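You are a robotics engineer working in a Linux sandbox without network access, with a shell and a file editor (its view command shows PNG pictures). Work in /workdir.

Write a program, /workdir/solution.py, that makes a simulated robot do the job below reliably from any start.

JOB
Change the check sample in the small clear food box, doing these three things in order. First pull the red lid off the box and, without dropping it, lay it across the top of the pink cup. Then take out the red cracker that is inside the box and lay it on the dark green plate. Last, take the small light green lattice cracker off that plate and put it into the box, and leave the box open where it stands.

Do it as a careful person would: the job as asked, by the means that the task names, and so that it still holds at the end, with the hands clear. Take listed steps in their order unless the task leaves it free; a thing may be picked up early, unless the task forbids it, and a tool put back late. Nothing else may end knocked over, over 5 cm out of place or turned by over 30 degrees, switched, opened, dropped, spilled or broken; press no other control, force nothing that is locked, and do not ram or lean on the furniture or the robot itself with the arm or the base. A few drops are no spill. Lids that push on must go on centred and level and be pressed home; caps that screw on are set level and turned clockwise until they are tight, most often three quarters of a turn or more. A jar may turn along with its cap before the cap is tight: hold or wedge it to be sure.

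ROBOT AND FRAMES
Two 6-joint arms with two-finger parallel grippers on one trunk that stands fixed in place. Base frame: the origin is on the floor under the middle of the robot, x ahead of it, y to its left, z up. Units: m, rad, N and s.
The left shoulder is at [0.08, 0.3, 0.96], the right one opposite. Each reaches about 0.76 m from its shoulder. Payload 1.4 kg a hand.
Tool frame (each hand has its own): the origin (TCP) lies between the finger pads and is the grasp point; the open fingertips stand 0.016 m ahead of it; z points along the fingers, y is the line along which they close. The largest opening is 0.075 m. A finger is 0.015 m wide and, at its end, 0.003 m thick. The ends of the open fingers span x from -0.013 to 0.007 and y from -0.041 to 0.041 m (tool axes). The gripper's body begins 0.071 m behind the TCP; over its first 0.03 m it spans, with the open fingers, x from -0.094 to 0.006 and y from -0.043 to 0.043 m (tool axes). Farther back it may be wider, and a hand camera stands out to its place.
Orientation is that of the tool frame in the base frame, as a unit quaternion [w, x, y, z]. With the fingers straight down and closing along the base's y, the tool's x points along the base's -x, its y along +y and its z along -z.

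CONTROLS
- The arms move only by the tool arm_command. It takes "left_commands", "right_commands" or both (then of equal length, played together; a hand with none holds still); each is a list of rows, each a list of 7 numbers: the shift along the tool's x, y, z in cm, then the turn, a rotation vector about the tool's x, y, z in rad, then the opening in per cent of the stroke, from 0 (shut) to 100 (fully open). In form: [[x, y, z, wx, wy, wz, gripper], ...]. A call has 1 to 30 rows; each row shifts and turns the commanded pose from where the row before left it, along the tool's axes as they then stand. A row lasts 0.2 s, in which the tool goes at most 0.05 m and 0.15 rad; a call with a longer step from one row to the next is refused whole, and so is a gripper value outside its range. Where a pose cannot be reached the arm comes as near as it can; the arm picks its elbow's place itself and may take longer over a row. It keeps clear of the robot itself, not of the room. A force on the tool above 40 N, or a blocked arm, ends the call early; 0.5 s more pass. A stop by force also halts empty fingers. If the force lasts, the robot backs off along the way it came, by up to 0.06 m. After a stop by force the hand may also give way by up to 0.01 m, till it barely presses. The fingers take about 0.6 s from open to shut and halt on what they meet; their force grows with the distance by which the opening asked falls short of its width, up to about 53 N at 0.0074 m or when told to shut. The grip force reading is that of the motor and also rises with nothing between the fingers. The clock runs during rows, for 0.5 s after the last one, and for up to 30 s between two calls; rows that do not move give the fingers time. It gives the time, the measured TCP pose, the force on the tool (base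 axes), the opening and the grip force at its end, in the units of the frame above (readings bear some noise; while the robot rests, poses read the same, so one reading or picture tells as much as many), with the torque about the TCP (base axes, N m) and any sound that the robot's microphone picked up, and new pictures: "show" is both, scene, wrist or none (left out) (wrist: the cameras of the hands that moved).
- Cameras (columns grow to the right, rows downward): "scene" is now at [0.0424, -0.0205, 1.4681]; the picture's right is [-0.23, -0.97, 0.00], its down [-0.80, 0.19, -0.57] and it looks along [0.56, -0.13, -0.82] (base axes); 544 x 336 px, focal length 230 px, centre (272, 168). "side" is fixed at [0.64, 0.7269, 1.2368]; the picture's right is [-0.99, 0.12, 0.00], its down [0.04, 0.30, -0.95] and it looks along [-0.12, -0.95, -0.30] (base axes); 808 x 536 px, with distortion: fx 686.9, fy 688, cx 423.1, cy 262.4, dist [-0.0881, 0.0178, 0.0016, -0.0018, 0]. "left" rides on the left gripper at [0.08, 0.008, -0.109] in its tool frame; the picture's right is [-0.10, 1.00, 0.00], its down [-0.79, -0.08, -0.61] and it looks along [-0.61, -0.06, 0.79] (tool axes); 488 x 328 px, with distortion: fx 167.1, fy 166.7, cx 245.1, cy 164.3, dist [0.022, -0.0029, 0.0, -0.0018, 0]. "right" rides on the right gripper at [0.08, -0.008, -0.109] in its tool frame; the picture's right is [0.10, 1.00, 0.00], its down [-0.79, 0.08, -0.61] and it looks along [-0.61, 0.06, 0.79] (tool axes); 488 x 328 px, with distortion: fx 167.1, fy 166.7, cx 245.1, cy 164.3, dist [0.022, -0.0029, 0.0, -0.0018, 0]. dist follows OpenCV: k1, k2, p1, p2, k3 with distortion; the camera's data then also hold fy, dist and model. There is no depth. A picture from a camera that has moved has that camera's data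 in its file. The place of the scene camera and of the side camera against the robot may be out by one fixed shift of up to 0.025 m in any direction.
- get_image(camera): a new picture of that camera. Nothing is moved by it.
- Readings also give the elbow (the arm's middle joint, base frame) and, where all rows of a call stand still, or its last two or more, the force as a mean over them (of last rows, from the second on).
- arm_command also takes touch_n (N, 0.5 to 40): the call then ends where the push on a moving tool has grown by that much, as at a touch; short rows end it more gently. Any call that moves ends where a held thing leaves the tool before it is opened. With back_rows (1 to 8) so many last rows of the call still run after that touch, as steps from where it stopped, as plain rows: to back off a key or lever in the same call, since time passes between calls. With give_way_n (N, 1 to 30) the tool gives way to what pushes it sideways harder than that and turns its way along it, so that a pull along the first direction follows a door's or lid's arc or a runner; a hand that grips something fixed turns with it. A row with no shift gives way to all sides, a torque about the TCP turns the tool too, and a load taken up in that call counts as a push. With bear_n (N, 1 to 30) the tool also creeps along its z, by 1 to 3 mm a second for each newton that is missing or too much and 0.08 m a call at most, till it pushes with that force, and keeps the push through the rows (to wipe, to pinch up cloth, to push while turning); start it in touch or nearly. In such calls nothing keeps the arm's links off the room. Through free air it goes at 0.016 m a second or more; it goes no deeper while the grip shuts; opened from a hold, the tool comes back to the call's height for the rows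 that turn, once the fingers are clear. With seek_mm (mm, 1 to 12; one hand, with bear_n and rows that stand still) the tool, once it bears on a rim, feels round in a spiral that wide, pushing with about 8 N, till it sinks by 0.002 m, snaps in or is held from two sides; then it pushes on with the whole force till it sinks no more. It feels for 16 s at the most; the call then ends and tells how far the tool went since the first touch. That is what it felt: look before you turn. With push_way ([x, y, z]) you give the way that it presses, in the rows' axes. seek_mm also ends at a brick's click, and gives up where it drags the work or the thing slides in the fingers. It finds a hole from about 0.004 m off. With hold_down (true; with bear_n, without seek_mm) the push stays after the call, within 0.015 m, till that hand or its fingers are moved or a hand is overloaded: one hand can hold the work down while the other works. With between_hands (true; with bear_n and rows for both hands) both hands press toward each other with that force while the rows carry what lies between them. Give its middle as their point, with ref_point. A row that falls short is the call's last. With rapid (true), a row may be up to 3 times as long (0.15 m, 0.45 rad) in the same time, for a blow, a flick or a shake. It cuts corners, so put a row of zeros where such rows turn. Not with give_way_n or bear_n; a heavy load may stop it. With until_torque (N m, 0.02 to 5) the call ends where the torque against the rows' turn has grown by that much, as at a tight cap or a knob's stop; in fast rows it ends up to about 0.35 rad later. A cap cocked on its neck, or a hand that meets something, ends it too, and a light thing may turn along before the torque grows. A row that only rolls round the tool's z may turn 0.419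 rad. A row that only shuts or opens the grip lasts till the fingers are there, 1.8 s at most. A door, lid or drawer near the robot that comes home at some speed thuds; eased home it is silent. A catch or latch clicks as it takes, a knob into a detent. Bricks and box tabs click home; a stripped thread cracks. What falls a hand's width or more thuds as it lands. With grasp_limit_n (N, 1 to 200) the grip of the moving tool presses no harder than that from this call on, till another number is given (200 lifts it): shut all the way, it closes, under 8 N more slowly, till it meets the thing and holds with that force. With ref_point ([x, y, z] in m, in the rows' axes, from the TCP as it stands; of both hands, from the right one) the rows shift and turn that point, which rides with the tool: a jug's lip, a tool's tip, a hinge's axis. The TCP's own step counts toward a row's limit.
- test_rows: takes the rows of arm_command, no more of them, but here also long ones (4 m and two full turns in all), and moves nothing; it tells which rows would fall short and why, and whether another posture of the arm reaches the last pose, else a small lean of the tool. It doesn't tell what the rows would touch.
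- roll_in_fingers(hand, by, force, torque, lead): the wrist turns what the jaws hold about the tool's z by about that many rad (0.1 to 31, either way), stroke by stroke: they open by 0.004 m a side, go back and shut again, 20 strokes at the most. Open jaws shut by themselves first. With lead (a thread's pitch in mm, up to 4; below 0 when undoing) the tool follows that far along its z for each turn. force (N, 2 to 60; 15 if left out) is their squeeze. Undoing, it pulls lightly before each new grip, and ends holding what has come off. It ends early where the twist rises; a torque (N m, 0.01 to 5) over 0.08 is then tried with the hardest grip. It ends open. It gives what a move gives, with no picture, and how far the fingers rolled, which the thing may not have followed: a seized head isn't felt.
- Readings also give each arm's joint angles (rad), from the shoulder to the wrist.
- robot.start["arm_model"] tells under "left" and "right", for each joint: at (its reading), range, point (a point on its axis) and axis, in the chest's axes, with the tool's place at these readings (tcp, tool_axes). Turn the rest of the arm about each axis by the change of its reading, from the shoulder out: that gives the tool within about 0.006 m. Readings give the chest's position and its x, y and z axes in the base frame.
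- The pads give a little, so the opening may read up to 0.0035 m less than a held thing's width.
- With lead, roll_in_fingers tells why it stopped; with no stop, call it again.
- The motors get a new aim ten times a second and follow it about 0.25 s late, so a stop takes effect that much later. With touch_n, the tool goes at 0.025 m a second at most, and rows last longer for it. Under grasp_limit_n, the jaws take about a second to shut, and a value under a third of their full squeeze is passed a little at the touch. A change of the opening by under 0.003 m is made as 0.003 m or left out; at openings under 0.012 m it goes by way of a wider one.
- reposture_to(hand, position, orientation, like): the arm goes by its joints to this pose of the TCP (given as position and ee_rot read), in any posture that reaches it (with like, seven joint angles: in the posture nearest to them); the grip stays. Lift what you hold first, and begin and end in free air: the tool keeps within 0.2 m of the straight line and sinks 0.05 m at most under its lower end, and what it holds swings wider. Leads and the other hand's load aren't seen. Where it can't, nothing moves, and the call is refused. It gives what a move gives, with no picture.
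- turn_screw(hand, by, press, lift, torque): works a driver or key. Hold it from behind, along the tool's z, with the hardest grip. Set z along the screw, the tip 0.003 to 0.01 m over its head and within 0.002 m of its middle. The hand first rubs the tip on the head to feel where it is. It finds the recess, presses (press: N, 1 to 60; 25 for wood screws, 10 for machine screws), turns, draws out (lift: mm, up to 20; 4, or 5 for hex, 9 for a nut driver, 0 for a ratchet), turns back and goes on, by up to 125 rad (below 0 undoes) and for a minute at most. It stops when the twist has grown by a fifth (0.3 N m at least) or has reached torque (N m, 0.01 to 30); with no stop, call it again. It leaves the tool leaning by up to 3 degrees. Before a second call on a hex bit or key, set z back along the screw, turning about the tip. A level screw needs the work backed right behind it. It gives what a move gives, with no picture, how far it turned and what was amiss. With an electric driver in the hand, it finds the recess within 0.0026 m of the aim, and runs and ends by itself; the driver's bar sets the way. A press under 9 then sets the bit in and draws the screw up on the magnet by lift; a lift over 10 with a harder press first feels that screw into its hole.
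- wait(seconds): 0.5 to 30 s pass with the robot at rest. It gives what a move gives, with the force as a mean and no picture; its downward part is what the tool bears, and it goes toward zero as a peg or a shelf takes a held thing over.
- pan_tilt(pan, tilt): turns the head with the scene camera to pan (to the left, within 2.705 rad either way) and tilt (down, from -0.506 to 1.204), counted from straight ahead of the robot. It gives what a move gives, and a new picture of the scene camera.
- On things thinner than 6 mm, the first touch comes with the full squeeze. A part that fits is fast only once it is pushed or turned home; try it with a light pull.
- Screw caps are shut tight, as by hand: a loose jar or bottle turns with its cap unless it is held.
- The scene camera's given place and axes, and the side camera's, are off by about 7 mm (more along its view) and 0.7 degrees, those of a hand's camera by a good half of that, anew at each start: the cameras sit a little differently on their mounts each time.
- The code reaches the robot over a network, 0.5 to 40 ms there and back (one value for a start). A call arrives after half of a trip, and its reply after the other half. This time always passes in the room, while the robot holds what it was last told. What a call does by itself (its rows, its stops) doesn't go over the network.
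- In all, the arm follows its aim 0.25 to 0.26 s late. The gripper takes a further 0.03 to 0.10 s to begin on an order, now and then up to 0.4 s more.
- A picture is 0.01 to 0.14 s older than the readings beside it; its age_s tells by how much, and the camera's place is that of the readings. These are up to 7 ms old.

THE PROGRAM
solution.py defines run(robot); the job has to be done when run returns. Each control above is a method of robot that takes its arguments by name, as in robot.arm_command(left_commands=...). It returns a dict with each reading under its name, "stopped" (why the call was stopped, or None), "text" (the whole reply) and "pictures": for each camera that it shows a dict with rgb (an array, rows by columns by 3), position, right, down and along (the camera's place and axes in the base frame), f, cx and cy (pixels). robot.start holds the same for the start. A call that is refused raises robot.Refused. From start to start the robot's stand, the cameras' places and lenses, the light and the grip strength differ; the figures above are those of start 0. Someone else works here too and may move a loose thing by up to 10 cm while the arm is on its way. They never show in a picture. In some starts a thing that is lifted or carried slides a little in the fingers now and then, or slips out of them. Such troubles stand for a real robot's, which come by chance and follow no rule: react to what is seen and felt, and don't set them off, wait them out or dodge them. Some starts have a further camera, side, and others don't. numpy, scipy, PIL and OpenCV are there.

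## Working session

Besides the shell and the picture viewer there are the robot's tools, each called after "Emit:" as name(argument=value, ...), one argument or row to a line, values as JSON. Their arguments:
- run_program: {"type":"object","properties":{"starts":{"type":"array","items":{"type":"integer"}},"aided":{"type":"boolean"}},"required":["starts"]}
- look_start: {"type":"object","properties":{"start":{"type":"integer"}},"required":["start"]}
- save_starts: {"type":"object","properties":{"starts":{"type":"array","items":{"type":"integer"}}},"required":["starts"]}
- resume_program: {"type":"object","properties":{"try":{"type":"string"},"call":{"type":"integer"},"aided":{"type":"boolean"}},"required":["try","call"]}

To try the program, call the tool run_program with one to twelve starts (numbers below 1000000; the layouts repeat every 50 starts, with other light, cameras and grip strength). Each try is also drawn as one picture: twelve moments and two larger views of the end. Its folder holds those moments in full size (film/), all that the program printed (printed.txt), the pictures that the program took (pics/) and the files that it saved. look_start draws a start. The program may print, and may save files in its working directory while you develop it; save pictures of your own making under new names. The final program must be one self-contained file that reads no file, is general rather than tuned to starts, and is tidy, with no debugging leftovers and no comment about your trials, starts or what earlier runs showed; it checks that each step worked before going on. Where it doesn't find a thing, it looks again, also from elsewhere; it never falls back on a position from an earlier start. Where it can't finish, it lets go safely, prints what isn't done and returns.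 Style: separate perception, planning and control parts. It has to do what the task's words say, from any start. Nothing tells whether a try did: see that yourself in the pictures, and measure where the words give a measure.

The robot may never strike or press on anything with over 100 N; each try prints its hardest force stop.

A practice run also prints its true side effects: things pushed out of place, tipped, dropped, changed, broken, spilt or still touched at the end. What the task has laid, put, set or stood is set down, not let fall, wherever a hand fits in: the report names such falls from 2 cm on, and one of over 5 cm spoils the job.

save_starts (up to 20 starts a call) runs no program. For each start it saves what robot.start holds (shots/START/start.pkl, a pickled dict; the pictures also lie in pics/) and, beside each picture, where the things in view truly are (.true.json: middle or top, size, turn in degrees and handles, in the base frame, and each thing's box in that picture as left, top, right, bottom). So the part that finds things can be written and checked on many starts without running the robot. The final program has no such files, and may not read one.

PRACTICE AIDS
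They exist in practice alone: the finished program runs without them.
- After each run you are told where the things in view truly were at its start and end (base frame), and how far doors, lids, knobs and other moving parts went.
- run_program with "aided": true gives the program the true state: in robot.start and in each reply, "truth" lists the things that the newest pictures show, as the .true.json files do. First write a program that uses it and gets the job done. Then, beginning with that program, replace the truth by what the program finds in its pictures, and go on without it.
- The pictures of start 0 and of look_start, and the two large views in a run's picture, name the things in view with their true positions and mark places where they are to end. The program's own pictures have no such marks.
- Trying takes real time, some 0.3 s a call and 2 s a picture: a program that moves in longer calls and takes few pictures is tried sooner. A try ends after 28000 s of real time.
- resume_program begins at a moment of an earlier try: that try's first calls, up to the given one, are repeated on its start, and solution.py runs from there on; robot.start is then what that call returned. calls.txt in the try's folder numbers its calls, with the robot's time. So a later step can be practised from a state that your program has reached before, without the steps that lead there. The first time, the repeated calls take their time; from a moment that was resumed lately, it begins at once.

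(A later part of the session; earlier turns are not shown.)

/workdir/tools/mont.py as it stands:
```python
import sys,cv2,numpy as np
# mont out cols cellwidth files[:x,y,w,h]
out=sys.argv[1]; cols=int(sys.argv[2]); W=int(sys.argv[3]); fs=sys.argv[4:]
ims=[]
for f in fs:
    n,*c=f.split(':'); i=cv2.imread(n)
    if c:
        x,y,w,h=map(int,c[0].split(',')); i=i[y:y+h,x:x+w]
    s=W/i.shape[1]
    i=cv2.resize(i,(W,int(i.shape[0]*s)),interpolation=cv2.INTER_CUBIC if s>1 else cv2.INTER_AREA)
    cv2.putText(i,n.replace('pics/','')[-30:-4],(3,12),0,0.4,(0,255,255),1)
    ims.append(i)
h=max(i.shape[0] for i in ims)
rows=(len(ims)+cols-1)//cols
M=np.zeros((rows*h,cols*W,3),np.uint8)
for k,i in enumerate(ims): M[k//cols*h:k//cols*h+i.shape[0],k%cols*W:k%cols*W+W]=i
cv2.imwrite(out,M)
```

```bash
cd /workdir; cat src/e_job.py
```

```text
# ----------------------------------------------------------------------------------------- job

LID_GRIP = (0.011, 0.02)         # openings at which the jaws hold the lid's rim,
BOX_GRIP = (0.068, 0.0747)       # the bottom of the box,
CRACKER_GRIP = (0.018, 0.036)    # and a cracker
CRACKER_FORCE = 5
HOVER = 0.09

HELD_STILL = leeway(xy=0.002, z=0.002, lean=0.4, yaw=1)    # leeways of the lid in the left hand
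SLID = leeway(xy=0.005, z=0.002, lean=2, yaw=1)
CARRIED = leeway(xy=0.01, z=0.01, lean=4, yaw=4)


def attempt(step, recover, tries):
    """Does a step; where it goes wrong, recovers and does it again."""
    for left in reversed(range(tries)):
        try:
            return step()
        except Trouble as trouble:
            if not left:
                raise
            print(f"Trying again: {trouble}.")
            recover()


class Job:
    def __init__(self, robot):
        self.robot = robot
        self.left, self.right = Arm(robot, "left"), Arm(robot, "right")
        self.room = Room()
        self.home = None     # where the box stood
        self.grip = None     # the left hand against the lid, while it holds it
        self.clasp = None    # the right hand against the box, while it holds it
        self.hand = None     # the arm that is busy with the crackers
        self.crackers = {}   # where each was last seen or let go

    # Looking

    def look(self, arm, lid_leeway=None, doubt=None):
        """Updates the room, and a hand's place in it, from that hand's camera."""
        view = arm.view()
        arm.correct(self.room.update(view, arm.doubt() if doubt is None else doubt, arm.pose.p, lid_leeway))
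        if self.room.seen:
            arm.last_look = arm.q
        return view

    def take_left_bearings(self, doubt, things, radius):
        view = self.left.view()
        step = self.room.take_bearings(view, doubt, self.left.pose.p, things, radius)
        if step is not None:
            self.left.correct(step)
        return view

    def sight_left_fingers(self, radius):
        shift = find_other_fingers(self.look(self.right), self.left.pose, self.left.width, radius)
        if shift is not None:
            self.left.correct(np.r_[shift, 0, 0, 0])
        return shift

    def watch_lid(self, lid_leeway):
        """Checks that the left hand still has the lid, and sees how it sits in the fingers."""
        lid = self.room.lid
        require(self.left.holds(LID_GRIP), "the lid has slipped from the left hand")
        lid.pose = self.left.pose @ self.grip.inverse()
        self.look(self.right, lid_leeway)
        self.grip = lid.pose.inverse() @ self.left.pose

    def head_views(self):
        """Views from the head: as it stands, then turned to either side."""
        pan, tilt = self.robot.start["head pan, tilt"]
        for turn, nod in ((0, 0), (0.3, 0), (-0.3, 0), (0, -0.25)):
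            yield View(self.robot.pan_tilt(pan=pan + turn, tilt=tilt + nod)["pictures"]["scene"])

    def find_things(self):
        room = self.room
        views = chain([View(self.robot.start["pictures"]["scene"])], self.head_views())
        require(any(survey(view, room.lid, room.cup, room.plate) for view in views),
                "the box, the cup and the plate were not all found")
        self.right.move(self.right.pose.shifted([-0.02, 0, 0.06]))
        self.right.swing(plan_lookout(self.right, room.lid.pose.p), CAMERA_UP_POSTURE)
        self.look(self.right, doubt=leeway(xy=0.03, z=0.02, lean=3, yaw=3))
        share = -0.6 * self.right.shift    # of the disagreement, most lies with the head's camera
        room.shift_all(share)
        self.right.correct(np.r_[share, 0, 0, 0])

    # The lid

    def open_box(self):
        self.pinch_lid()
        self.clasp_box()
        self.pull_lid()
        self.peel_lid()

    def pinch_lid(self):
        """Takes the shut box by the edge of its lid and lifts it to where the right hand can reach it."""
        left, right, room, lid = self.left, self.right, self.room, self.room.lid
        right.settle(plan_lookout(right, lid.pose.p), 0.01)
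        left.jaws = 0.045
        left.swing(pinch_pose(lid.pose.shifted(-0.03 * X), -70, 2, 0.07, 0.10), LEVEL_POSTURE)
        stand = lid.pose
        self.look(self.right)
        require(lid in room.seen, "the lid is not in sight")
        require(length(lid.pose.p - stand.p) < 0.015, "the box has been moved")
        self.home = self.home or lid.pose
        handover = plan_clasp(right, self.home, HANDOVER_HEIGHT)
        heading, dip = plan_pinch(left, lid.pose, handover)
        self.take_left_bearings(left.doubt(), [lid, room.cup, room.plate], 0.042)
        for gap, height in ((0.04, 0.015), (0.02, 0)):
            left.settle(pinch_pose(lid.pose, heading, dip, gap, height), 0.003)
            self.sight_left_fingers(0.018)
            require(length(lid.pose.p - stand.p) < 0.015, "the box has been moved")
            self.take_left_bearings(leeway(xy=0.0005, z=0.008, lean=0.1, yaw=0.1), [lid], 0)
            self.sight_left_fingers(0.006)
        left.settle(pinch_pose(lid.pose, heading, dip, 0.012))
        for push in (0.001, 0.004, 0.007):
            before = lid.pose
            left.settle(pinch_pose(lid.pose, heading, dip, -push), speed=0.3)
            self.look(self.right)
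            if (before.inverse() @ lid.pose).p[1] < -0.0007:
                break
        left.set_jaws(0)
        require(left.holds(LID_GRIP), "the left hand has missed the lid's edge")
        self.grip = lid.pose.inverse() @ left.pose
        room.landmarks.remove(lid)
        left.move(left.pose.shifted(0.015 * UP), 0.5)
        for _ in range(2):
            left.settle(handover @ self.grip, 0.003, 0.5)
            self.watch_lid(CARRIED)
        require(lid in room.seen and lid.pose.p[2] > room.table + 0.02, "the box has not come up with the hand")

    def clasp_box(self):
        right, lid = self.right, self.room.lid
        for back, height in ((0.06, 0.05), (0.032, 0), (0.018, 0)):
            right.settle(clasp_pose(lid.pose, back, height), 0.003 if back > 0.02 else 0.001)
            self.watch_lid(HELD_STILL)
        for _ in range(3):
            right.settle(clasp_pose(lid.pose), speed=0.3)
            self.watch_lid(HELD_STILL)
            if (lid.pose.inverse() @ right.pose @ FINGERTIP)[0] > CLASP_SPOT[0] - 0.002:
                break
        right.set_jaws(0)
        require(right.holds(BOX_GRIP), "the right hand has missed the box")
        self.watch_lid(HELD_STILL)
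        self.clasp = lid.pose.inverse() @ right.pose

    def pull_lid(self):
        """Both hands pull, harder step by step, till the lid's seal lets go."""
        left, right = self.left, self.right
        way = self.room.lid.pose.R @ [0.05, 0.2, 1]
        pulls = {left: (way, np.array([0, 0, 0.012])), right: (-way, np.array([0, -0.025, 0.01]))}
        rest = {arm: (arm.q, arm.aim()) for arm in pulls}
        for force in range(6, 37, 2):
            reply = drive({arm: aim + force * arm.links.yielding(q, *pulls[arm]) for arm, (q, aim) in rest.items()}, 0.3)
            if "pop" in reply["text"] or not (left.holds(LID_GRIP) and right.holds(BOX_GRIP)):
                break
        drive({arm: aim for arm, (_, aim) in rest.items()}, 0.5)
        require(left.holds(LID_GRIP) and right.holds(BOX_GRIP), "a hand has slipped off in the pull")

    def peel_lid(self):
        """Rolls the box away under the lid till its far rim is out, slides the lid aside and rolls back."""
        left, right, lid = self.left, self.right, self.room.lid
        box = right.pose @ self.clasp.inverse()
        hand, held = left.pose.shifted(0.008 * UP), right.pose.shifted(0.008 * UP)
        for roll in (12.5, 16, 19, 22):
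            rolled = held.turned(about(box.R[:, 0], roll), hand @ FINGERTIP)
            for _ in range(2):
                drive({left: left.aim_for(hand.shifted(box.R @ [0, 0.002, 0.002])), right: right.aim_for(rolled)}, 0.4)
            for _ in range(2):
                left.move(hand.shifted(box.R @ [0, 0.016, 0.002]), 0.4)
            right.move(held, 0.5)
            self.watch_lid(SLID)
            if (self.clasp @ right.pose.inverse() @ lid.pose).p[1] > 0.009:
                return
        raise Trouble("the lid does not come free")

    def lower_box(self, lid_offset):
        """Takes the clasped box down at its home till the fingers touch the table; returns where it will stand."""
        left, right = self.left, self.right
        stand = plan_clasp(right, self.home, 0) @ Pose([0.004, 0, 0])
        for height in (0.018, 0.002):
            aims = {right: stand.shifted(height * UP) @ self.clasp}
            if left.holds(LID_GRIP):
                aims[left] = stand.shifted(max(height, 0.007) * UP) @ lid_offset @ self.grip
            for _ in range(2):
                drive({arm: arm.aim_for(goal) for arm, goal in aims.items()}, 0.4)
            if left in aims:
                self.watch_lid(SLID)
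        box = right.pose @ self.clasp.inverse()
        return upright(np.r_[box.p[:2], (right.pose @ FINGERTIP_HEEL)[2]], box.yaw)

    def draw_off(self, stand):
        """Draws the open right hand back. Returns whether the box, which tends to stick in it, stayed."""
        right, held = self.right, self.right.pose
        for back in (0.028, 0.042, 0.056):
            right.move(held.shifted(stand.R @ [-back, 0, 0]), 0.3)
            right.set_jaws(0.069)
            free = right.width < 0.0705
            right.set_jaws(STROKE)
            if free:
                right.move(held.shifted(stand.R @ [-0.06, 0, 0.06]), 0.5)
                return True
        return False

    def stand_box(self, lid_offsets):
        """Stands the clasped box at its home. The lid's flap holds it back while the right hand lets go."""
        left, right = self.left, self.right
        for offset in lid_offsets:
            stand = self.lower_box(offset)
            right.set_jaws(STROKE)
            for _ in range(2 * left.holds(LID_GRIP)):
                left.settle(stand @ offset @ self.grip, 0.001, 0.4)
                self.watch_lid(SLID)
            if self.draw_off(stand):
                self.clasp = None
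                self.room.box.pose = upright(np.r_[(stand @ [-0.006, 0, 0])[:2], self.room.table], stand.yaw)
                return self.room.box.pose
            right.set_jaws(0)
        raise Trouble("the box sticks in the right hand")

    def set_box_back(self):
        left = self.left
        stand = self.stand_box([lid_as_hook(*hook) for hook in ((0.005, 0.014), (0.008, 0.012), (0.008, 0.017))])
        left.move(left.pose.shifted(stand.R @ [0, 0.003, 0.025]), 0.4)
        left.move(left.pose.shifted(stand.R @ [0.02, 0.015, 0.03]), 0.5)
        self.right.move(clasp_pose(stand, 0.06, 0.14, 34))

    def lay_lid(self):
        left, right, room, lid, cup = self.left, self.right, self.room, self.room.lid, self.room.cup
        right.move(at_fingertips(cup.pose.p + [-0.2, -0.02, 0.17], tool_axes(-12, 28, 180)))
        self.watch_lid(CARRIED)
        require(cup in room.seen, "the cup is not in sight")
        for _ in range(3):
            place, yaw = cup.pose.p, plan_lid_yaw(left, self.grip, room)
            left.settle(lid_on_cup(cup.pose, yaw, 0.03) @ self.grip, 0.003, 0.6)
            self.watch_lid(CARRIED)
            if length(cup.pose.p - place) < 0.012:
                break
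        room.landmarks.remove(cup)
        left.settle(lid_on_cup(cup.pose, yaw, 0.012) @ self.grip, 0.002, 0.5)
        self.watch_lid(CARRIED)
        left.settle(lid_on_cup(cup.pose, yaw, 0.005) @ self.grip, 0.001, 0.4)
        left.move(lid_on_cup(cup.pose, yaw, -0.004) @ self.grip, 0.3)
        self.watch_lid(CARRIED)
        left.set_jaws(0.034)
        self.grip = None
        left.move(left.pose.shifted(lid.pose.R @ [0, 0.03, 0]), 0.4)
        left.move(left.pose.shifted([-0.02, 0.06, 0.05]))
        left.move(pinch_pose(room.box.pose, -66, 2, 0.12, 0.11))
        self.look(self.right, CARRIED)
        resting = lid_on_cup(cup.pose, lid.pose.yaw)
        require(lid in room.seen and lid.pose.lean < 8 and length(lid.pose.p - resting.p) < 0.02,
                "the lid does not lie on the cup")
        lid.pose = upright(np.r_[lid.pose.p[:2], resting.p[2]], lid.pose.yaw)
        room.landmarks += [lid, room.box]

    def put_down(self):
        """Stands what the hands hold of the box on the table, and takes them away from it."""
        left, right, room, lid = self.left, self.right, self.room, self.room.lid
        if right.holds(BOX_GRIP):
            self.stand_box([Pose()] * 2)
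        else:
            right.set_jaws(STROKE)
            if right.pose.p[2] < room.table + 0.1:
                right.move(drawn_back(right.pose, 0.04), 0.5)
        right.move(plan_lookout(right, lid.pose.p))
        if left.holds(LID_GRIP):
            left.settle(self.home.shifted(0.002 * UP) @ self.grip, 0.003, 0.5)
            lid.pose = self.home
        left.set_jaws(0.045)
        left.move(left.pose.shifted(lid.pose.R @ [0, 0.04, 0]), 0.5)
        self.grip = self.clasp = None
        if lid not in room.landmarks:
            lid.pose = upright(np.r_[lid.pose.p[:2], room.table], lid.pose.yaw)
            room.landmarks.append(lid)
        self.look(self.right)

    # The crackers

    def turn_to_crackers(self):
        room = self.room
        self.right.move(self.right.pose.shifted([-0.02, -0.03, 0.03]))
        for arm in (self.left, self.right):
            arm.jaws = CRACKER_OPENING
            arm.swing(plan_standby(arm, room), down_posture(arm))
            arm.forget()
        self.crackers = {"red": room.box.pose @ (BOX_FLOOR * UP), "green": room.plate.pose.p + 0.006 * UP}

    def choose_hand(self, places):
        """Goes on with the hand that gets at all the places best; the other one stands by."""
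        def merit(arm):
            return min(rate_reach(arm, place, self.room)[1] for place in places) + 0.06 * (arm is self.hand)

        hand = max((self.right, self.left), key=merit)
        if hand is not self.hand:
            self.stand_by()
            self.hand = hand
            hand.move(plan_overview(hand, self.room))
            self.look(hand)

    def stand_by(self):
        if self.hand:
            self.travel(plan_overview(self.hand, self.room))
            self.hand.move(plan_standby(self.hand, self.room))

    def travel(self, goal):
        """Moves the hand across the table, higher up where the lid or the box is in the way."""
        hand, room = self.hand, self.room
        way = [Pose(place, goal.R) @ hand_points(hand.width) for place in np.linspace(hand.pose.p, goal.p, 12)]
        if min(gap_to(thing, points) for thing in (room.lid, room.box) for points in way[1:-1]) < 0.008:
            hand.move(hand.pose.shifted(0.05 * UP))
            hand.move(goal.shifted(0.05 * UP))
        hand.settle(goal, 0.004, 0.7)

    def spot(self, view, colour):
        """Notes where the view shows the cracker: in the box, on the plate, or near its last place."""
        room, last = self.room, self.crackers[colour]
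        places = [place for place in find_crackers(view, colour, room.floor_under) if room.in_box(place)
                  or room.from_plate_middle(place) < PLATE_RADIUS or length(place - last) < 0.12]
        if places:
            self.crackers[colour] = min(places, key=lambda place: length(place - last))
        return bool(places)

    def find_cracker(self, colour):
        """Looks for a cracker from where the hand is, then from elsewhere, and returns its place."""
        hand, room = self.hand, self.room
        if not self.spot(self.look(hand), colour):
            middles = (room.box.pose @ (BOX_FLOOR * UP), room.plate.pose.p + 0.006 * UP)
            poses = [rate_reach(hand, place, room)[0] for place in middles]
            for lookout in [drawn_back(pose, 0.13) for pose in poses if pose] + [plan_overview(hand, room)]:
                self.travel(lookout)
                if self.spot(self.look(hand), colour):
                    break
            else:
                hand.move(plan_standby(hand, room))
                for view in self.head_views():
                    room.update(view, leeway(xy=0.02, z=0.02, lean=1, yaw=1), view.pose.p)
                    if self.spot(view, colour):
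                        break
                else:
                    raise Trouble(f"the {colour} cracker is nowhere to be seen")
        return self.crackers[colour]

    def hover_over(self, place, locate):
        """Brings the hand over a place that is looked at anew till it keeps still; returns the pose down there."""
        hand = self.hand
        for _ in range(5):
            self.travel(drawn_back(plan_reach(hand, place, self.room), HOVER))
            aimed, poised, place = place, hand.q, locate()
            if length(place - aimed) < 0.01 and poised is hand.q:
                return plan_reach(hand, place, self.room)
        raise Trouble("the hand finds no steady aim")

    def pick_cracker(self, colour):
        hand = self.hand
        pose = self.hover_over(self.crackers[colour], lambda: self.find_cracker(colour))
        for back in (0.07, 0.02):
            place = self.crackers[colour]
            hand.settle(drawn_back(pose, back), 0.002, 0.6)
            if self.spot(self.look(hand), colour):
                require(length(self.crackers[colour] - place) < 0.015, f"the {colour} cracker has moved")
                pose = pose.shifted(self.crackers[colour] - place)
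        hand.settle(pose, 0.002, 0.4)
        hand.set_jaws(0, CRACKER_FORCE)
        require(hand.holds(CRACKER_GRIP), f"the fingers have missed the {colour} cracker")
        hand.move(drawn_back(hand.pose, HOVER), 0.5)

    def lay_cracker(self, colour, choose_spot):
        hand = self.hand

        def look_ahead():
            require(hand.holds(CRACKER_GRIP), f"the {colour} cracker has slipped from the fingers")
            view = self.look(hand)
            if colour == "red":
                self.spot(view, "green")
            return choose_spot()

        pose = self.hover_over(choose_spot(), look_ahead)
        spot = choose_spot()
        hand.settle(drawn_back(pose, 0.07), 0.002, 0.6)
        require(length(look_ahead() - spot) < 0.02, "the place for the cracker has moved")
        hand.settle(drawn_back(pose, 0.015), 0.003, 0.5)
        hand.settle(pose, 0.002, 0.3)
        hand.set_jaws(CRACKER_OPENING)
        self.crackers[colour] = spot
        hand.move(drawn_back(hand.pose, HOVER), 0.5)

    def rise(self):
        hand = self.hand
        if not hand.holds(CRACKER_GRIP):
            hand.set_jaws(CRACKER_OPENING)
        height = hand.pose.p[2] - self.room.table
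        hand.move(drawn_back(hand.pose, max(0, 0.11 - height)), 0.5)

    def move_cracker(self, colour, choose_spot, arrived):
        def step():
            if not (self.hand and self.hand.holds(CRACKER_GRIP)):
                self.choose_hand([self.crackers[colour], choose_spot()])
                self.pick_cracker(colour)
            self.lay_cracker(colour, choose_spot)
            require(arrived(self.find_cracker(colour)), f"the {colour} cracker is not in its place")
        attempt(step, self.rise, 6)

    def take_out_red(self):
        room, chosen = self.room, [self.room.box.pose.p]

        def choose_spot():
            chosen[0] = plan_spot_on_plate(room, self.crackers["green"], chosen[0])
            return chosen[0]

        self.move_cracker("red", choose_spot, lambda place: room.from_plate_middle(place) < 0.08)

    def put_in_green(self):
        room = self.room
        self.move_cracker("green", lambda: room.box.pose @ (BOX_FLOOR * UP), room.in_box)

    def finish(self):
        self.stand_by()


def run(robot):
    job = Job(robot)
    job.find_things()
    attempt(job.open_box, job.put_down, 4)
    job.set_box_back()
    job.lay_lid()
    job.turn_to_crackers()
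    job.take_out_red()
    job.put_in_green()
    job.finish()
```

```bash
cd /workdir; cat src/z_dev.py; cat tools/brief.sh; ls runs | tail -30; ls exp; cat runs/055_start102/log.txt | head -150
```

```text
# ---- development harness (not part of the final program)
import pickle, os, functools
np.set_printoptions(precision=1, suppress=True, linewidth=200)
_say = print
def log(*a):
    with open('log.txt', 'a') as f: _say(*a, file=f)
def print(*a): _say(*a); log('PRINT', *a)
class Spy:
    def __init__(s, robot): s.r = robot; s.n = 0; s.truth = {}; s.start = robot.start; s.Refused = robot.Refused; s.t = 0; s.note(robot.start)
    def note(s, r):
        for t in r.get('truth') or []:
            n = t['name']
            if n == 'cracker': n = 'red' if max(t['size']) > 0.0295 else 'green'
            s.truth[n] = t
        s.t = r.get('time_s', s.t)
        if r.get('stopped'): log('   stopped =', r['stopped'])
        for l in r['text'].split('\n'):
            if any(k in l for k in ('reach', 'stopped', 'heard')): log(f'   ![{s.n}]', l[:170])
    def __getattr__(s, k):
        def f(**kw):
            r = getattr(s.r, k)(**kw); s.n += 1; s.note(r); return r
        return f
SPY = None
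def mm(v): return np.asarray(v) * 1e3
def tru(*names):
    return ' '.join(f"{n}*{np.round(mm(t['centre'])).astype(int)} y{t['yaw']:.0f} t{t['tilt']}" for n in names for t in [SPY.truth.get(n)] if t)
def wrap(cls, name, after):
    f = getattr(cls, name)
    @functools.wraps(f)
    def g(self, *a, **k):
        n = SPY.n; r = f(self, *a, **k); after(self, r, n, *a, **k); return r
    setattr(cls, name, g)
def overlay(v, items, name, sc=2):
    im = cv2.resize(v.rgb[..., ::-1].astype(np.uint8), None, fx=sc, fy=sc, interpolation=cv2.INTER_CUBIC)
    for th, pose in items:
        if pose is None: continue
        pts, px, n = outline(v, v.pose, th, pose)
        if not len(px): continue
        for p, k in zip(px, find_edges(v, th.colour, px, n, 2)):
            if abs(p).max() < 2000: cv2.circle(im, tuple(int(x) for x in (p + .5) * sc), 1, (255, 255, 0) if abs(k) < 1.2 else (255, 0, 255), -1)
    cv2.imwrite(name, im)
def _look(j, r, n, arm, *a, **k):
    R = j.room
    overlay(r, [(t, t.pose) for t in (R.lid, R.cup, R.plate, R.box)] + [(make_fingers(h.width), h.pose) for h in (j.left, j.right)], f'o{SPY.n:03d}.jpg')
    L = R.lid.pose; head = f"[{SPY.n}] look {arm.side[0]} err {mm(arm.shift)} {np.degrees(rotation_vector(arm.twist))} seen {''.join(sorted(t.name.split()[1][0] for t in R.seen))}"
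    if j.crackers: log(head, f"box {mm(R.box.pose.p)} y{R.box.pose.yaw:.1f} plate {mm(R.plate.pose.p[:2])} tip {mm(arm.pose @ [0,0,0.014])} {tru('food box')}")
    else: log(head, f"lid {mm(L @ [0,0,LID_MIDDLE])} y{L.yaw:.1f} t{L.lean:.1f} tip {mm(L.inverse() @ arm.pose @ FINGERTIP)} cup {mm(R.cup.pose.p[:2])} {tru('lid')}")
def _settle(arm, r, n, goal, *a, **k):
    m = goal.step_to(arm.pose); log(f"[{SPY.n}] settle {arm.side[0]} n{SPY.n-n} miss {mm(m[:3])} {np.degrees(m[3:])} q {np.round(arm.q,2).tolist()}")
def _jaws(arm, r, n, *a, **k): log(f"[{SPY.n}] jaws {arm.side[0]} {arm.width}")
def _sight(j, r, n, *a, **k): log('      sight', None if r is None else mm(r), 'tip', mm(j.room.lid.pose.inverse() @ j.left.pose @ FINGERTIP))
def _spot(j, r, n, view, c): log('      spot', c, r, mm(j.crackers[c]), tru(c))
wrap(Job, 'look', _look); wrap(Job, 'take_left_bearings', lambda j, r, n, *a, **k: _look(j, r, n, j.left)); wrap(Arm, 'settle', _settle); wrap(Arm, 'set_jaws', _jaws); wrap(Job, 'sight_left_fingers', _sight); wrap(Job, 'spot', _spot)
_drive = drive
def drive(aims, speed=1.0):
    r = _drive(aims, speed)
    if len(aims) == 2 and speed == 0.3:
        a, b = aims; log('      pull', mm(b.sensed.p - a.sensed.p), mm([length(h.command.p - h.sensed.p) for h in aims]), a.force, b.force)
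    return r
class _Pk(pickle.Pickler):
    def persistent_id(s, o):
        if isinstance(o, Spy): return 'spy'
        if isinstance(o, type) and o.__name__ in globals() and globals()[o.__name__] is o and o.__module__ == Job.__module__: return o.__name__
class _Un(pickle.Unpickler):
    def persistent_load(s, k): return SPY if k == 'spy' else globals()[k]
class Until(BaseException): pass
STEPS = "find_things pinch_lid clasp_box pull_lid peel_lid set_box_back lay_lid turn_to_crackers take_out_red put_in_green finish".split()
def _step(name):
    f = getattr(Job, name)
    def g(self, *a, **k):
        if name == UNTIL: raise Until
        log(f'== {name} call {SPY.n} t {SPY.t}')
        if not os.path.exists(name + '.pkl'): _Pk(open(name + '.pkl', 'wb')).dump((self, SPY.n))
        r = f(self, *a, **k)
        if SPY.truth and PEEK:
            SPY.get_image(camera='scene'); log('   ', tru('lid', 'food box', 'red', 'green', 'plastic cup', 'side plate'))
        return r
    setattr(Job, name, g)
for _n in STEPS + ['put_down']: _step(_n)
_run = run
def run(robot):
    global SPY
    SPY = Spy(robot)
    try:
        if RESUME:
            job, SPY.n = _Un(open(f'/workdir/runs/{RESUME[0]}/{RESUME[1]}.pkl', 'rb')).load()
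            for step in STEPS[STEPS.index(RESUME[1]):]: getattr(job, step)()
        else: _run(SPY)
    except Trouble as e: print('TROUBLE', e)
    except Until: pass
    log('end call', SPY.n, 't', SPY.t)
#!/bin/sh
# brief.sh RUN : one short block per start
for d in /workdir/runs/$1_start*; do echo "--- $(basename $d)"; grep -h "PRINT\|stopped =\|^end\|  True \|  False " $d/log.txt | cut -c1-150; done
051_start8
051_start9
052_start0
052_start1
052_start7
052_start8
053_start1
053_start10
053_start11
053_start12
053_start13
053_start8
054_start11
054_start13
054_start14
054_start15
054_start16
054_start17
055_start100
055_start101
055_start102
055_start103
055_start104
055_start105
055_start106
055_start107
055_start108
055_start109
055_start110
055_start111
e1.py
e10.py
e11.py
e12.py
e13.py
e14.py
e15.py
e16.py
e17.py
e18.py
e19.py
e2.py
e20.py
e21.py
e22.py
e23.py
e24.py
e25.py
e26.py
e27.py
e28.py
e29.py
e3.py
e30.py
e31.py
e32.py
e33.py
e34.py
e4.py
e5.py
e6.py
e7.py
e8.py
e9.py
lib.py
lib2.py
p1.py
p2.py
p3.py
p4.py
p5.py
p6.py
p7.py
src_v1
src_v2
src_v3
== find_things call 0 t 0.0
[4] look r err [23.7 31.6  8.9] [-10.1   0.8   2.7] seen clp lid [513.8 106.9 874.6] y-0.6 t0.0 tip [-68.1  20.8 142.2] cup [672.   25.4] 
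== pinch_lid call 4 t 10.3
[5] settle r n1 miss [-0.3  0.7 -1.7] [-0.5  0.1  0.1] q [1.18, 0.56, 1.75, 0.4, 2.47, -1.9]
[7] look r err [9.6 8.5 2.7] [-9.9 -0.   2.9] seen clp lid [500.4  86.9 869.3] y-0.3 t0.0 tip [-95.  -19.4 126.6] cup [657.6   6.5] 
[8] look l err [ 8.4 10.1 10.5] [-0.6  4.3 -0.5] seen clp lid [500.4  86.9 869.3] y-0.3 t0.0 tip [-50.9 121.2 173.1] cup [657.6   6.5] 
[9] settle l n1 miss [-0.6  0.5  0.6] [ 0.3  0.2 -0.2] q [-0.12, 0.88, 2.24, -1.51, 0.38, 1.46]
[10] look r err [9.5 8.7 2.6] [-9.9 -0.   2.8] seen clp lid [500.2  86.9 869.3] y-0.3 t0.0 tip [-94.9 -19.4 126.5] cup [657.9   6.4] 
      sight [-0.3 -3.6  0.1] tip [-30.8  77.9  75.1]
[11] look l err [8.1 6.6 6.8] [-0.7  4.3 -0.5] seen clp lid [500.2  86.9 869.3] y-0.3 t0.0 tip [-30.9  78.   71.3] cup [657.9   6.4] 
[12] look r err [9.4 8.6 2.6] [-9.9 -0.1  2.8] seen clp lid [500.3  86.9 869.3] y-0.3 t0.0 tip [-95.1 -19.4 126.5] cup [658.    6.3] 
      sight [2.6 1.5 0.6] tip [-28.5  79.4  72. ]
[13] settle l n1 miss [ 0.6 -0.3  0.7] [ 0.9  0.2 -0.2] q [-0.07, 0.91, 2.24, -1.52, 0.43, 1.44]
[14] look r err [9.6 8.7 2.7] [-9.9  0.   2.8] seen clp lid [500.3  86.9 869.3] y-0.2 t0.0 tip [-94.9 -19.2 126.6] cup [657.7   6.4] 
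      sight [-0.7 -0.1  0.2] tip [-30.   60.7  60.2]
[15] look l err [10.2  8.1  6.3] [-0.7  4.2 -0.5] seen clp lid [500.3  86.9 869.3] y-0.2 t0.0 tip [-29.9  60.8  58.9] cup [657.7   6.4] 
[16] look r err [9.7 8.8 2.9] [-10.    0.1   2.8] seen clp lid [500.2  87.  869.3] y-0.3 t0.0 tip [-94.8 -19.3 126.8] cup [657.7   6.4] 
      sight [0.5 0.3 0.3] tip [-29.4  61.1  59.2]
[19] settle l n3 miss [-0.7 -0.3  0.1] [ 1.3  0.1 -0.6] q [-0.04, 0.91, 2.25, -1.51, 0.44, 1.43]
[20] settle l n1 miss [ 0.2  0.1 -1.1] [ 1.3  0.7 -0.5] q [-0.01, 0.91, 2.25, -1.5, 0.48, 1.43]
[21] look r err [9.5 8.6 3.4] [-9.8  0.1  2.8] seen clp lid [500.7  86.9 869.3] y0.1 t0.0 tip [-95.5 -18.7 127.3] cup [657.8   6.3] 
[23] settle l n2 miss [-0.2  0.9 -0.6] [ 1.4  0.9 -0.5] q [-0.0, 0.9, 2.25, -1.5, 0.49, 1.43]
[24] look r err [9.7 8.5 3.9] [-9.7  0.2  2.8] seen clp lid [500.9  86.7 869.3] y0.3 t0.0 tip [-95.6 -18.3 127.8] cup [657.7   6.3] 
[25] settle l n1 miss [-0.2  1.4 -0. ] [ 1.5  0.6 -0.3] q [0.01, 0.9, 2.26, -1.51, 0.51, 1.43]
[26] look r err [9.7 9.  3.9] [-9.7  0.2  2.8] seen clp lid [500.6  85.7 869.3] y0.8 t0.0 tip [-95.4 -16.  127.8] cup [658.    6.6] 
[27] jaws l 0.0162
[30] settle l n2 miss [ 1.  -0.   1.3] [-0.1  0.3  0.1] q [-0.02, 0.8, 2.1, -1.16, 0.3, 1.34]
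[31] look r err [9.5 9.2 5.3] [-9.6  0.5  2.9] seen clp lid [500.   81.3 905.4] y-9.8 t3.1 tip [-92.9 -28.2  88.8] cup [659.7   6.6] 
[32] settle l n1 miss [-1.3  0.6 -1.8] [0.1 0.5 0.1] q [-0.04, 0.87, 2.08, -1.33, 0.27, 1.41]
[33] look r err [9.5 9.2 6.5] [-9.5  0.7  2.9] seen clp lid [500.7  87.5 900.9] y-10.1 t2.0 tip [-92.  -34.7  96.3] cup [660.    6.6] 
== clasp_box call 33 t 36.2
[34] settle r n1 miss [-1.1 -1.5  1.2] [ 0.3 -0.1 -0.1] q [1.19, 0.72, 1.51, 0.58, 2.32, -1.77]
[35] look r err [10.   8.5  5.6] [-9.5  0.   3.7] seen lp lid [500.2  88.2 899.3] y-10.7 t1.9 tip [-99.5  -3.7  56.4] cup [660.    6.6] 
[36] settle r n1 miss [0.2 1.6 0.5] [ 0.2 -0.2  0.3] q [1.14, 0.87, 1.48, 0.45, 2.3, -1.81]
[37] look r err [7.7 9.9 5.5] [-9.1  0.4  4.1] seen lp lid [500.4  88.  898.9] y-10.9 t1.9 tip [-74.9   2.8   4.5] cup [660.    6.6] 
[43] settle r n6 miss [-0.3  0.4  0.8] [-0.1  0.1  0.1] q [1.1, 0.88, 1.45, 0.45, 2.3, -1.84]
[44] look r err [8.4 9.1 4.9] [-9.2  0.7  4. ] seen lp lid [499.7  88.4 897.9] y-11.0 t1.7 tip [-57.1  -0.6   5.5] cup [660.    6.6] 
[46] settle r n2 miss [0.5 0.7 0.8] [ 0.1 -0.1 -0. ] q [1.07, 0.9, 1.43, 0.42, 2.3, -1.88]
[47] look r err [6.9 8.4 5.1] [-9.3  1.   3.7] seen lp lid [499.   89.  897.7] y-10.3 t1.2 tip [-41.7  -0.5   6.1] cup [660.    6.6] 
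[48] jaws r 0.0735
[49] look r err [6.7 8.4 4.7] [-9.3  1.   3.7] seen lp lid [498.9  89.1 897.5] y-10.2 t1.2 tip [-41.8  -0.1   6.2] cup [660.    6.6] 
== pull_lid call 49 t 49.7
      pull [-37.4 -52.4 -49.9] [22.3 50.2] [-1.8 -1.4 -6.5] [-1.9 -2.6  6.7]
      pull [-38.  -51.8 -51.4] [29.2 65.6] [ -0.1  -1.5 -10. ] [1.8 5.7 7.4]
      pull [-38.6 -51.9 -53.3] [34.8 81.5] [  0.1  -2.1 -12.2] [0.3 2.5 8.7]
      pull [-39.  -51.8 -55. ] [41.1 96.9] [ -1.2  -2.9 -13.2] [-0.7 -0.9 10.9]
   stopped = stopped in row 3 (right hand): the arm was blocked; the commanded pose is now the measured one
   ![54] heard: pop
   ![54] stopped in row 3 (right hand): the arm was blocked; the commanded pose is now the measured one
      pull [-37.  -50.8 -47.4] [0. 0.] [ 0.5  0.8 -1.8] [-1.1 -0.5  1.1]
== peel_lid call 55 t 58.2
[61] look r err [6.  7.4 2.9] [-9.3  0.9  4.1] seen lp lid [508.4 106.2 905.6] y-10.2 t0.9 tip [-52.8 -19.7 -14. ] cup [660.    6.6] 
== set_box_back call 61 t 65.7
[64] look r err [6.8 8.5 2.9] [-8.7  0.9  3.6] seen lp lid [493.7  97.9 906.4] y-6.8 t6.6 tip [-39.  -13.6 -13.7] cup [660.    6.6] 
[67] look r err [7.2 8.4 4.4] [-8.8  0.7  3.5] seen lp lid [497.9  97.8 896.8] y-6.8 t6.6 tip [-42.5 -15.4 -11.3] cup [660.    6.6] 
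[68] jaws r 0.075
[75] settle l n7 miss [-0.6 -0.7 -1.4] [ 2.4  0.9 -0.7] q [-0.05, 0.92, 2.09, -1.49, 0.28, 1.42]
[76] look r err [7.1 8.4 4.6] [-8.9  0.7  3.4] seen lp lid [497.1  93.9 890.9] y-9.2 t6.8 tip [-40.9 -13.9  -5.4] cup [660.    6.6] 
[83] settle l n7 miss [ 0.7  0.9 -1.6] [ 3.4  1.4 -0.3] q [-0.05, 0.92, 2.09, -1.48, 0.28, 1.43]
[84] look r err [5.9 8.8 4.5] [-8.9  0.5  3.8] seen lp lid [504.3  93.5 889.9] y-9.7 t4.6 tip [-46.2 -14.4  -5.7] cup [660.    6.6] 
[86] jaws r 0.069
[87] jaws r 0.075
== lay_lid call 91 t 98.9
[93] look r err [ 5.4 13.3  3.5] [-10.    1.5   2.3] seen clp lid [515.1 110.1 941.9] y-9.1 t5.8 tip [ -30.5 -129.1  105.3] cup [658.7   5.8] 
[95] settle l n2 miss [ 0.3  0.5 -0.3] [0.1 0.4 0.1] q [0.13, 1.14, 1.24, -0.8, 0.53, 1.5]
[96] look r err [ 5.3 13.2  3.4] [-10.    1.6   2.2] seen lp lid [661.2   9.2 932.6] y-4.8 t1.3 tip [-198.2  -38.7  106.7] cup [658.7   5.8] 
[97] settle l n1 miss [-0.7 -1.1 -0.6] [ 0.1 -0.   0. ] q [0.14, 1.18, 1.25, -0.89, 0.54, 1.54]
[98] look r err [ 5.3 13.2  3.3] [-10.    1.6   2.2] seen lp lid [659.    4.6 917.4] y-4.9 t0.6 tip [-195.8  -34.6  123.3] cup [658.7   5.8] 
[100] settle l n2 miss [-0.8 -0.4  0.1] [-0.2 -0.1 -0.1] q [0.14, 1.2, 1.24, -0.92, 0.53, 1.56]
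[102] look r err [ 5.4 13.3  3.3] [-10.1   1.6   2.3] seen lp lid [659.8   4.8 908. ] y-4.9 t0.3 tip [-196.4  -35.3  132.4] cup [658.7   5.8] 
[103] jaws l 0.0339
[107] look r err [ 5.4 13.4  3.2] [-10.1   1.6   2.3] seen lp lid [658.9   5.  908.2] y-4.9 t0.7 tip [-195.1  -35.7  133. ] cup [658.7   5.8] 
== turn_to_crackers call 107 t 117.7
== take_out_red call 111 t 131.5
[113] look l err [ 0.1 13.5 11.1] [2.6 3.2 1.3] seen blp box [497.7  79.  809.8] y-7.1 plate [ 506.2 -119.3] tip [464.6 108.8 986.1] 
[114] settle l n1 miss [1.  0.7 0.1] [-0.1 -0.2  0. ] q [0.37, 0.77, 1.05, 1.17, 1.21, -1.33]
[115] look l err [-5.2 16.6  7.4] [1.3 2.4 0.7] seen blp box [495.3  82.  809.8] y-7.8 plate [ 506.  -122.7] tip [497.4 118.7 897.8] 
      spot red True [492.5  62.8 813.8] 
[116] settle l n1 miss [0.1 0.9 0.2] [-0.  -0.2  0.1] q [0.38, 0.81, 0.99, 1.2, 1.16, -1.32]
[117] look l err [-5.5 18.1  7.4] [1.5 2.3 1. ] seen blp box [494.4  81.6 809.8] y-8.0 plate [ 505.3 -122.8] tip [498.3 108.3 899.3] 
      spot red True [492.2  62.6 813.8] 
[120] settle l n3 miss [0.9 0.  0.4] [-0.1 -0.5  0. ] q [0.39, 0.82, 1.04, 1.12, 1.16, -1.31]
[121] look l err [-4.9 17.8  5.7] [1.5 2.5 1.1] seen blp box [494.6  81.1 809.8] y-7.9 plate [ 505.3 -122.3] tip [498.7  97.4 879.4] 
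      spot red True [492.6  61.5 813.8] 
[125] settle l n4 miss [-0.   0.6 -1.8] [ 0.1 -0.1 -0.1] q [0.44, 0.87, 1.13, 0.96, 1.17, -1.27]
[126] look l err [-3.1 16.8  4.8] [1.5 2.5 0.6] seen blp box [496.3  79.1 809.8] y-8.2 plate [ 505.3 -122.3] tip [496.5  76.1 832.4] 
      spot red True [494.   63.7 813.8] 
[128] settle l n2 miss [-0.6  1.6  0.5] [ 0.2 -0.1  0. ] q [0.44, 0.88, 1.17, 0.91, 1.17, -1.25]
[129] jaws l 0.0273
   stopped = stopped in row 6 (left hand): the held thing left the tool; the commanded pose is now the measured one
   ![130] stopped in row 6 (left hand): the held thing left the tool; the commanded pose is now the measured one
[133] settle l n1 miss [-0.2  0.1  0.3] [-0.2 -0.1  0.2] q [0.77, 0.75, 1.13, 0.73, 1.49, -0.18]
PRINT Trying again: the red cracker has slipped from the fingers.
[134] jaws l 0.0426
[136] settle l n1 miss [-2.6  0.6  2.2] [ 0.4 -0.  -0.1] q [0.38, 0.8, 0.98, 1.21, 1.16, -1.32]
[137] look l err [-5.9 18.5  6.9] [1.3 2.3 0.8] seen blp box [493.8  80.9 809.8] y-8.4 plate [ 506.2 -121.7] tip [494.5 106.3 903.3] 
      spot red True [483.2  71.9 813.8] 
[138] settle l n1 miss [ 0.9 -1.2 -2.7] [-0.4  0.1 -0.2] q [0.38, 0.78, 1.05, 1.17, 1.15, -1.33]
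[139] look l err [-6.6 18.8  6.1] [1.4 2.6 0.9] seen blp box [493.4  80.9 809.8] y-8.2 plate [ 505.7 -121.4] tip [488.7 107.2 895.6] 
      spot red True [482.4  71.6 813.8] 
[140] settle l n1 miss [1.5 0.4 0.1] [-0.1 -0.2  0.3] q [0.4, 0.77, 1.11, 1.09, 1.16, -1.31]
[141] look l err [-5.6 20.6  6. ] [1.5 2.5 1.2] seen blp box [493.   80.  809.8] y-8.0 plate [ 505.4 -121.3] tip [489.1 102.  880.9] 
      spot red True [482.2  71.3 813.8] 
[142] settle l n1 miss [0.5 0.4 0.3] [ 0.2 -0.2  0.3] q [0.45, 0.82, 1.21, 0.93, 1.17, -1.26]
[143] look l err [-3.8 22.3  6.6] [1.3 3.  1.5] seen bp box [492.6  80.6 809.8] y-7.2 plate [ 504.9 -124.5] tip [485.7  81.4 835.9] 
      spot red True [484.9  78.4 813.8] 
[150] settle l n7 miss [ 1.3 -0.7  3. ] [-0.1 -0.7  0.1] q [0.46, 0.84, 1.25, 0.86, 1.18, -1.26]
[151] jaws l 0.0285
[153] settle l n1 miss [2.1 0.1 2. ] [-0.2 -0.7  0.1] q [0.72, 0.86, 0.93, 0.88, 1.32, -0.56]
[154] look l err [-4.3 22.   2.3] [2.9 1.9 2.3] seen blp box [492.6  80.6 809.8] y-7.2 plate [ 506.6 -119.8] tip [457.  -61.1 898. ] 
      spot green True [ 508.2 -123.2  815.8] 
[156] settle l n2 miss [ 0.3  0.  -0.5] [-0.2  0.1  0. ] q [0.76, 0.81, 1.08, 0.71, 1.44, -0.2]
[157] look l err [-2.6 22.2  0.3] [2.9 2.2 2. ] seen blp box [492.6  80.6 809.8] y-7.2 plate [ 507. -120.] tip [450.6 -70.2 880.4] 
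      spot green True [ 510.3 -124.3  815.8] 
[159] settle l n2 miss [-0.4 -1.6 -1.6] [ 0.1 -0.  -0.1] q [0.78, 0.97, 0.99, 0.64, 1.46, -0.19]
[161] settle l n2 miss [-1.3  0.4  0.9] [ 0.1  0.2 -0.1] q [0.78, 1.01, 0.95, 0.64, 1.46, -0.19]
[162] jaws l 0.0432
[164] look l err [-4.  20.2  1. ] [2.9 2.1 1.7] seen blp box [492.6  80.6 809.8] y-7.2 plate [ 507.9 -119.8] tip [440.8 -65.4 897.7] 
      spot red True [ 472.8 -100.8  817.5] 
== put_in_green call 164 t 203.9
[165] settle l n1 miss [ 0.8 -0.4  2.3] [-0.3 -0.4 -0.2] q [0.72, 0.79, 1.13, 0.54, 1.4, -0.21]
[166] look l err [-2.8 19.2 -0.8] [2.5 2.4 2.2] seen blp box [492.6  80.6 809.8] y-7.2 plate [ 508.8 -120.1] tip [481.9 -82.4 892.2] 
      spot green True [ 511.3 -121.3  815.8] 
[167] settle l n1 miss [-0.2  0.2  0.7] [-0.1 -0.1  0.4] q [0.72, 0.84, 1.1, 0.52, 1.41, -0.22]
[168] look l err [-2.3 19.8 -0.7] [2.5 2.4 2.2] seen lp box [492.6  80.6 809.8] y-7.2 plate [ 508.5 -120.6] tip [488.1 -86.9 876.2] 
      spot green True [ 510.5 -124.7  815.8] 
[170] settle l n2 miss [-0.4 -0.9  0.3] [ 0.   0.2 -0.1] q [0.74, 1.05, 0.88, 0.54, 1.42, -0.2]
[171] look l err [ 2.1 22.5 -2.1] [2.6 2.2 2.1] seen lp box [492.6  80.6 809.8] y-7.2 plate [ 510.7 -120.8] tip [ 507.7 -113.2  834. ] 
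      spot green False [ 510.5 -124.7  815.8] 
[178] settle l n7 miss [ 1.4 -1.   4.6] [-0.5 -0.4  0.1] q [0.76, 1.12, 0.79, 0.55, 1.42, -0.19]
[179] jaws l 0.0261
[184] settle l n4 miss [ 0.7  0.2 -2.4] [ 0. -0.  0.] q [0.4, 0.78, 0.98, 1.23, 1.2, -1.31]
[185] look l err [-7.8 18.9  4.9] [1.3 2.6 2.2] seen blp box [492.9  80.1 809.8] y-6.7 plate [ 510.2 -120.4] tip [487.2 107.4 906.1] 
[187] settle l n2 miss [-1.3 -0.1 -1.5] [ 0.1 -0.  -0. ] q [0.41, 0.83, 1.0, 1.17, 1.23, -1.3]
[188] look l err [-7.9 21.   6.7] [1.3 2.2 2.7] seen blp box [491.8  79.5 809.8] y-6.5 plate [ 508.8 -120.3] tip [494.4 105.9 882.9] 
[191] settle l n3 miss [ 0.2  1.  -0.5] [-0.2  0.1  0.1] q [0.45, 0.9, 1.08, 1.01, 1.23, -1.27]
[198] settle l n7 miss [ 2.  -0.8  2.9] [-0.  -0.6  0. ] q [0.46, 0.92, 1.09, 0.97, 1.24, -1.25]
   ![199] left hand out of reach, approached as far as the arm can: row 1 (row 1: the arm can't take that pose from this posture; short by 0.0 m and 0.07 rad)
[199] jaws l 0.0429
[201] look l err [-7.5 18.2  5.3] [1.3 2.5 2.2] seen blp box [488.4  81.5 809.8] y-6.9 plate [ 510.3 -120.1] tip [488.6 111.6 899.9] 
      spot green True [493.3  88.7 813.8] 
== finish call 201 t 251.1
[208] settle l n7 miss [-10.3   4.8  -4.8] [-0.6 -2.9 -0.1] q [0.48, 0.46, 1.28, 1.0, 1.41, -0.5]
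end call 209 t 264.3
```

```bash
cd /workdir; grep -h "stopped =" runs/0[45]*/log.txt | sed 's/row [0-9]*/row N/' | sort | uniq -c | sort -rn | head; grep -l "left the tool" runs/0[45]*/log.txt; echo; grep -h "out of reach" runs/05[45]*/log.txt | cut -c1-140 | sed 's/\[[0-9]*\]//; s/row [0-9]*/row N/g' | sort | uniq -c | sort -rn | head; grep -h "heard" runs/05[345]*/log.txt | sed 's/\[[0-9]*\]//' | sort | uniq -c; grep -h "settle" runs/055*/log.txt | grep -c " n7 "
```

```text
      5    stopped = stopped in row N (right hand): the arm was blocked; the commanded pose is now the measured one
      1    stopped = stopped in row N (left hand): the held thing left the tool; the commanded pose is now the measured one
runs/055_start102/log.txt

      1    ! left hand out of reach, approached as far as the arm can: row N (row N: the arm can't take that pose from this posture; short by 0
     24    ! heard: pop
35
```

```bash
cd /workdir; grep -h " n7 " runs/055*/log.txt | cut -c1-130 | head -70; cat runs/055_start102/calls.txt | sed -n '125,135p' | cut -c1-260
```

```text
[46] settle r n7 miss [-0.3  0.1 -0.2] [0.  0.  0.3] q [1.06, 0.9, 1.47, 0.53, 2.37, -1.88]
[79] settle l n7 miss [1.4 0.8 0.4] [ 0.5  1.  -0.1] q [0.08, 1.05, 1.83, -1.5, 0.27, 1.53]
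[87] settle l n7 miss [0.5 0.4 0.4] [0.4 0.3 0. ] q [0.08, 1.06, 1.81, -1.5, 0.26, 1.55]
[132] settle r n7 miss [-0.7  0.1 -4.2] [-0.1  0.3  0. ] q [0.59, 1.0, 0.73, 1.15, 1.35, -0.67]
[161] settle r n7 miss [-3.1  0.1  0. ] [-0.1  0.6 -0. ] q [0.22, 0.74, 1.36, 0.88, 1.25, -1.09]
[175] settle r n7 miss [1.5 2.7 3. ] [ 0.6 -0.7  0.1] q [0.59, 0.95, 0.79, 1.1, 1.34, -0.69]
[184] settle r n7 miss [1.8 0.5 4.2] [ 0.4 -0.7 -0.1] q [0.61, 1.1, 0.76, 0.98, 1.36, -0.67]
[47] settle r n7 miss [ 0.  -1.1  0.2] [-0.3  0.1 -0. ] q [1.2, 1.0, 1.24, 0.68, 2.32, -1.84]
[95] settle l n7 miss [1.7 0.2 0.8] [-0.2  0.1  0.4] q [0.02, 1.08, 1.54, -1.05, 0.42, 1.6]
[75] settle l n7 miss [-0.6 -0.7 -1.4] [ 2.4  0.9 -0.7] q [-0.05, 0.92, 2.09, -1.49, 0.28, 1.42]
[83] settle l n7 miss [ 0.7  0.9 -1.6] [ 3.4  1.4 -0.3] q [-0.05, 0.92, 2.09, -1.48, 0.28, 1.43]
[150] settle l n7 miss [ 1.3 -0.7  3. ] [-0.1 -0.7  0.1] q [0.46, 0.84, 1.25, 0.86, 1.18, -1.26]
[178] settle l n7 miss [ 1.4 -1.   4.6] [-0.5 -0.4  0.1] q [0.76, 1.12, 0.79, 0.55, 1.42, -0.19]
[198] settle l n7 miss [ 2.  -0.8  2.9] [-0.  -0.6  0. ] q [0.46, 0.92, 1.09, 0.97, 1.24, -1.25]
[208] settle l n7 miss [-10.3   4.8  -4.8] [-0.6 -2.9 -0.1] q [0.48, 0.46, 1.28, 1.0, 1.41, -0.5]
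[70] settle l n7 miss [-0.9 -0.  -0.4] [ 3.7  1.1 -0.8] q [-0.05, 0.78, 2.4, -1.5, 0.28, 1.33]
[78] settle l n7 miss [ 0.7  0.5 -1.6] [ 4.3  1.5 -0.6] q [-0.05, 0.79, 2.39, -1.51, 0.28, 1.34]
[101] settle l n7 miss [ 1.1 -0.6  1.7] [-0.2 -0.5  0.3] q [0.15, 1.1, 1.48, -1.02, 0.32, 1.56]
[138] settle r n7 miss [-1.5 -1.  -3.8] [-0.5  0.6  0.2] q [0.49, 0.31, 1.82, 0.77, 1.31, -0.8]
[150] settle r n7 miss [1.3 0.5 2.3] [ 0.1 -0.2 -0.1] q [0.7, 0.85, 1.24, 0.72, 1.34, -0.67]
[41] settle r n7 miss [0.9 1.3 1.5] [ 0.4 -0.2 -0.1] q [1.22, 0.84, 1.55, 0.46, 2.34, -1.88]
[95] settle l n7 miss [ 1.2 -1.   2.4] [-0.1 -0.3 -0.2] q [0.13, 1.12, 1.41, -0.96, 0.42, 1.5]
[163] settle r n7 miss [2.  1.2 2.2] [ 0.3 -0.4 -0.1] q [0.77, 1.04, 0.87, 0.87, 1.33, -0.64]
[96] settle l n7 miss [0.4 1.3 1. ] [ 0.1 -0.2  0.1] q [0.04, 1.0, 1.68, -1.14, 0.5, 1.59]
[155] settle l n7 miss [ 1.1 -0.5 -0.2] [-0.  -0.3  0. ] q [0.31, 0.54, 1.49, 1.02, 1.19, -1.34]
[44] settle r n7 miss [-1.3 -1.  -2. ] [-0.1  0.  -0.2] q [1.1, 1.08, 1.09, 0.8, 2.37, -1.83]
[75] settle l n7 miss [-0.6  0.2 -0. ] [ 2.   0.7 -0.3] q [-0.07, 0.95, 2.04, -1.51, 0.23, 1.46]
[158] settle r n7 miss [-1.  -0.8 -0.9] [ 0.   0.3 -0.2] q [0.31, 0.8, 1.26, 0.9, 1.25, -1.0]
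[178] settle r n7 miss [ 1.7 -0.6  3.5] [ 0.3 -0.4  0. ] q [0.73, 1.18, 0.63, 0.93, 1.52, -0.41]
[146] settle r n7 miss [1.4 1.  1.3] [ 0.4 -0.4  0.1] q [0.78, 1.05, 0.87, 1.0, 1.32, -0.68]
[76] settle l n7 miss [ 0.4 -1.1  0.5] [ 5.4  0.9 -0.7] q [0.07, 0.89, 2.15, -1.51, 0.19, 1.42]
[123] settle r n7 miss [1.6 0.7 3. ] [ 0.2 -0.2  0.1] q [0.7, 0.83, 1.27, 0.7, 1.35, -0.65]
[156] settle r n7 miss [2.4 1.4 2.9] [-0.1 -0.4  0.1] q [0.68, 0.67, 1.3, 0.81, 1.38, -0.65]
[165] settle r n7 miss [2.3 2.7 2.9] [ 0.7 -0.7  0.1] q [0.71, 0.8, 1.32, 0.64, 1.37, -0.61]
[98] settle l n7 miss [-0.2 -0.3  0.4] [-0.1 -0.4  0. ] q [0.14, 1.21, 1.22, -0.94, 0.28, 1.55]
125 149.2 s arm_command
126 149.2 s get_image
127 150.9 s arm_command
128 152.0 s arm_command
129 154.1 s arm_command
130 156.9 s arm_command
131 158.5 s arm_command
132 161.0 s arm_command
133 162.3 s arm_command
134 163.8 s arm_command
135 165.0 s arm_command
```

```bash
cd /workdir; python3 tools/mont.py view/m.png 2 640 runs/055_start102/o093.jpg runs/055_start102/o096.jpg runs/055_start102/o102.jpg runs/055_start102/o107.jpg; for d in runs/055_start1*; do awk '/== lay_lid/,/== turn_to/' $d/log.txt | grep look | sed 's/.*seen \([a-z]*\) .*/\1/' | tr '\n' ' '; echo; done
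```

```text
clp lp lp lp lp 
clp lp lp lp lp 
clp lp lp lp lp 
clp lp lp lp lp 
clp lp lp lp lp 
clp lp lp lp lp 
clp lp lp lp lp 
clp lp lp lp lp 
clp lp lp lp lp 
clp lp lp lp lp 
clp clp lp lp lp 
clp lp lp lp lp 
```

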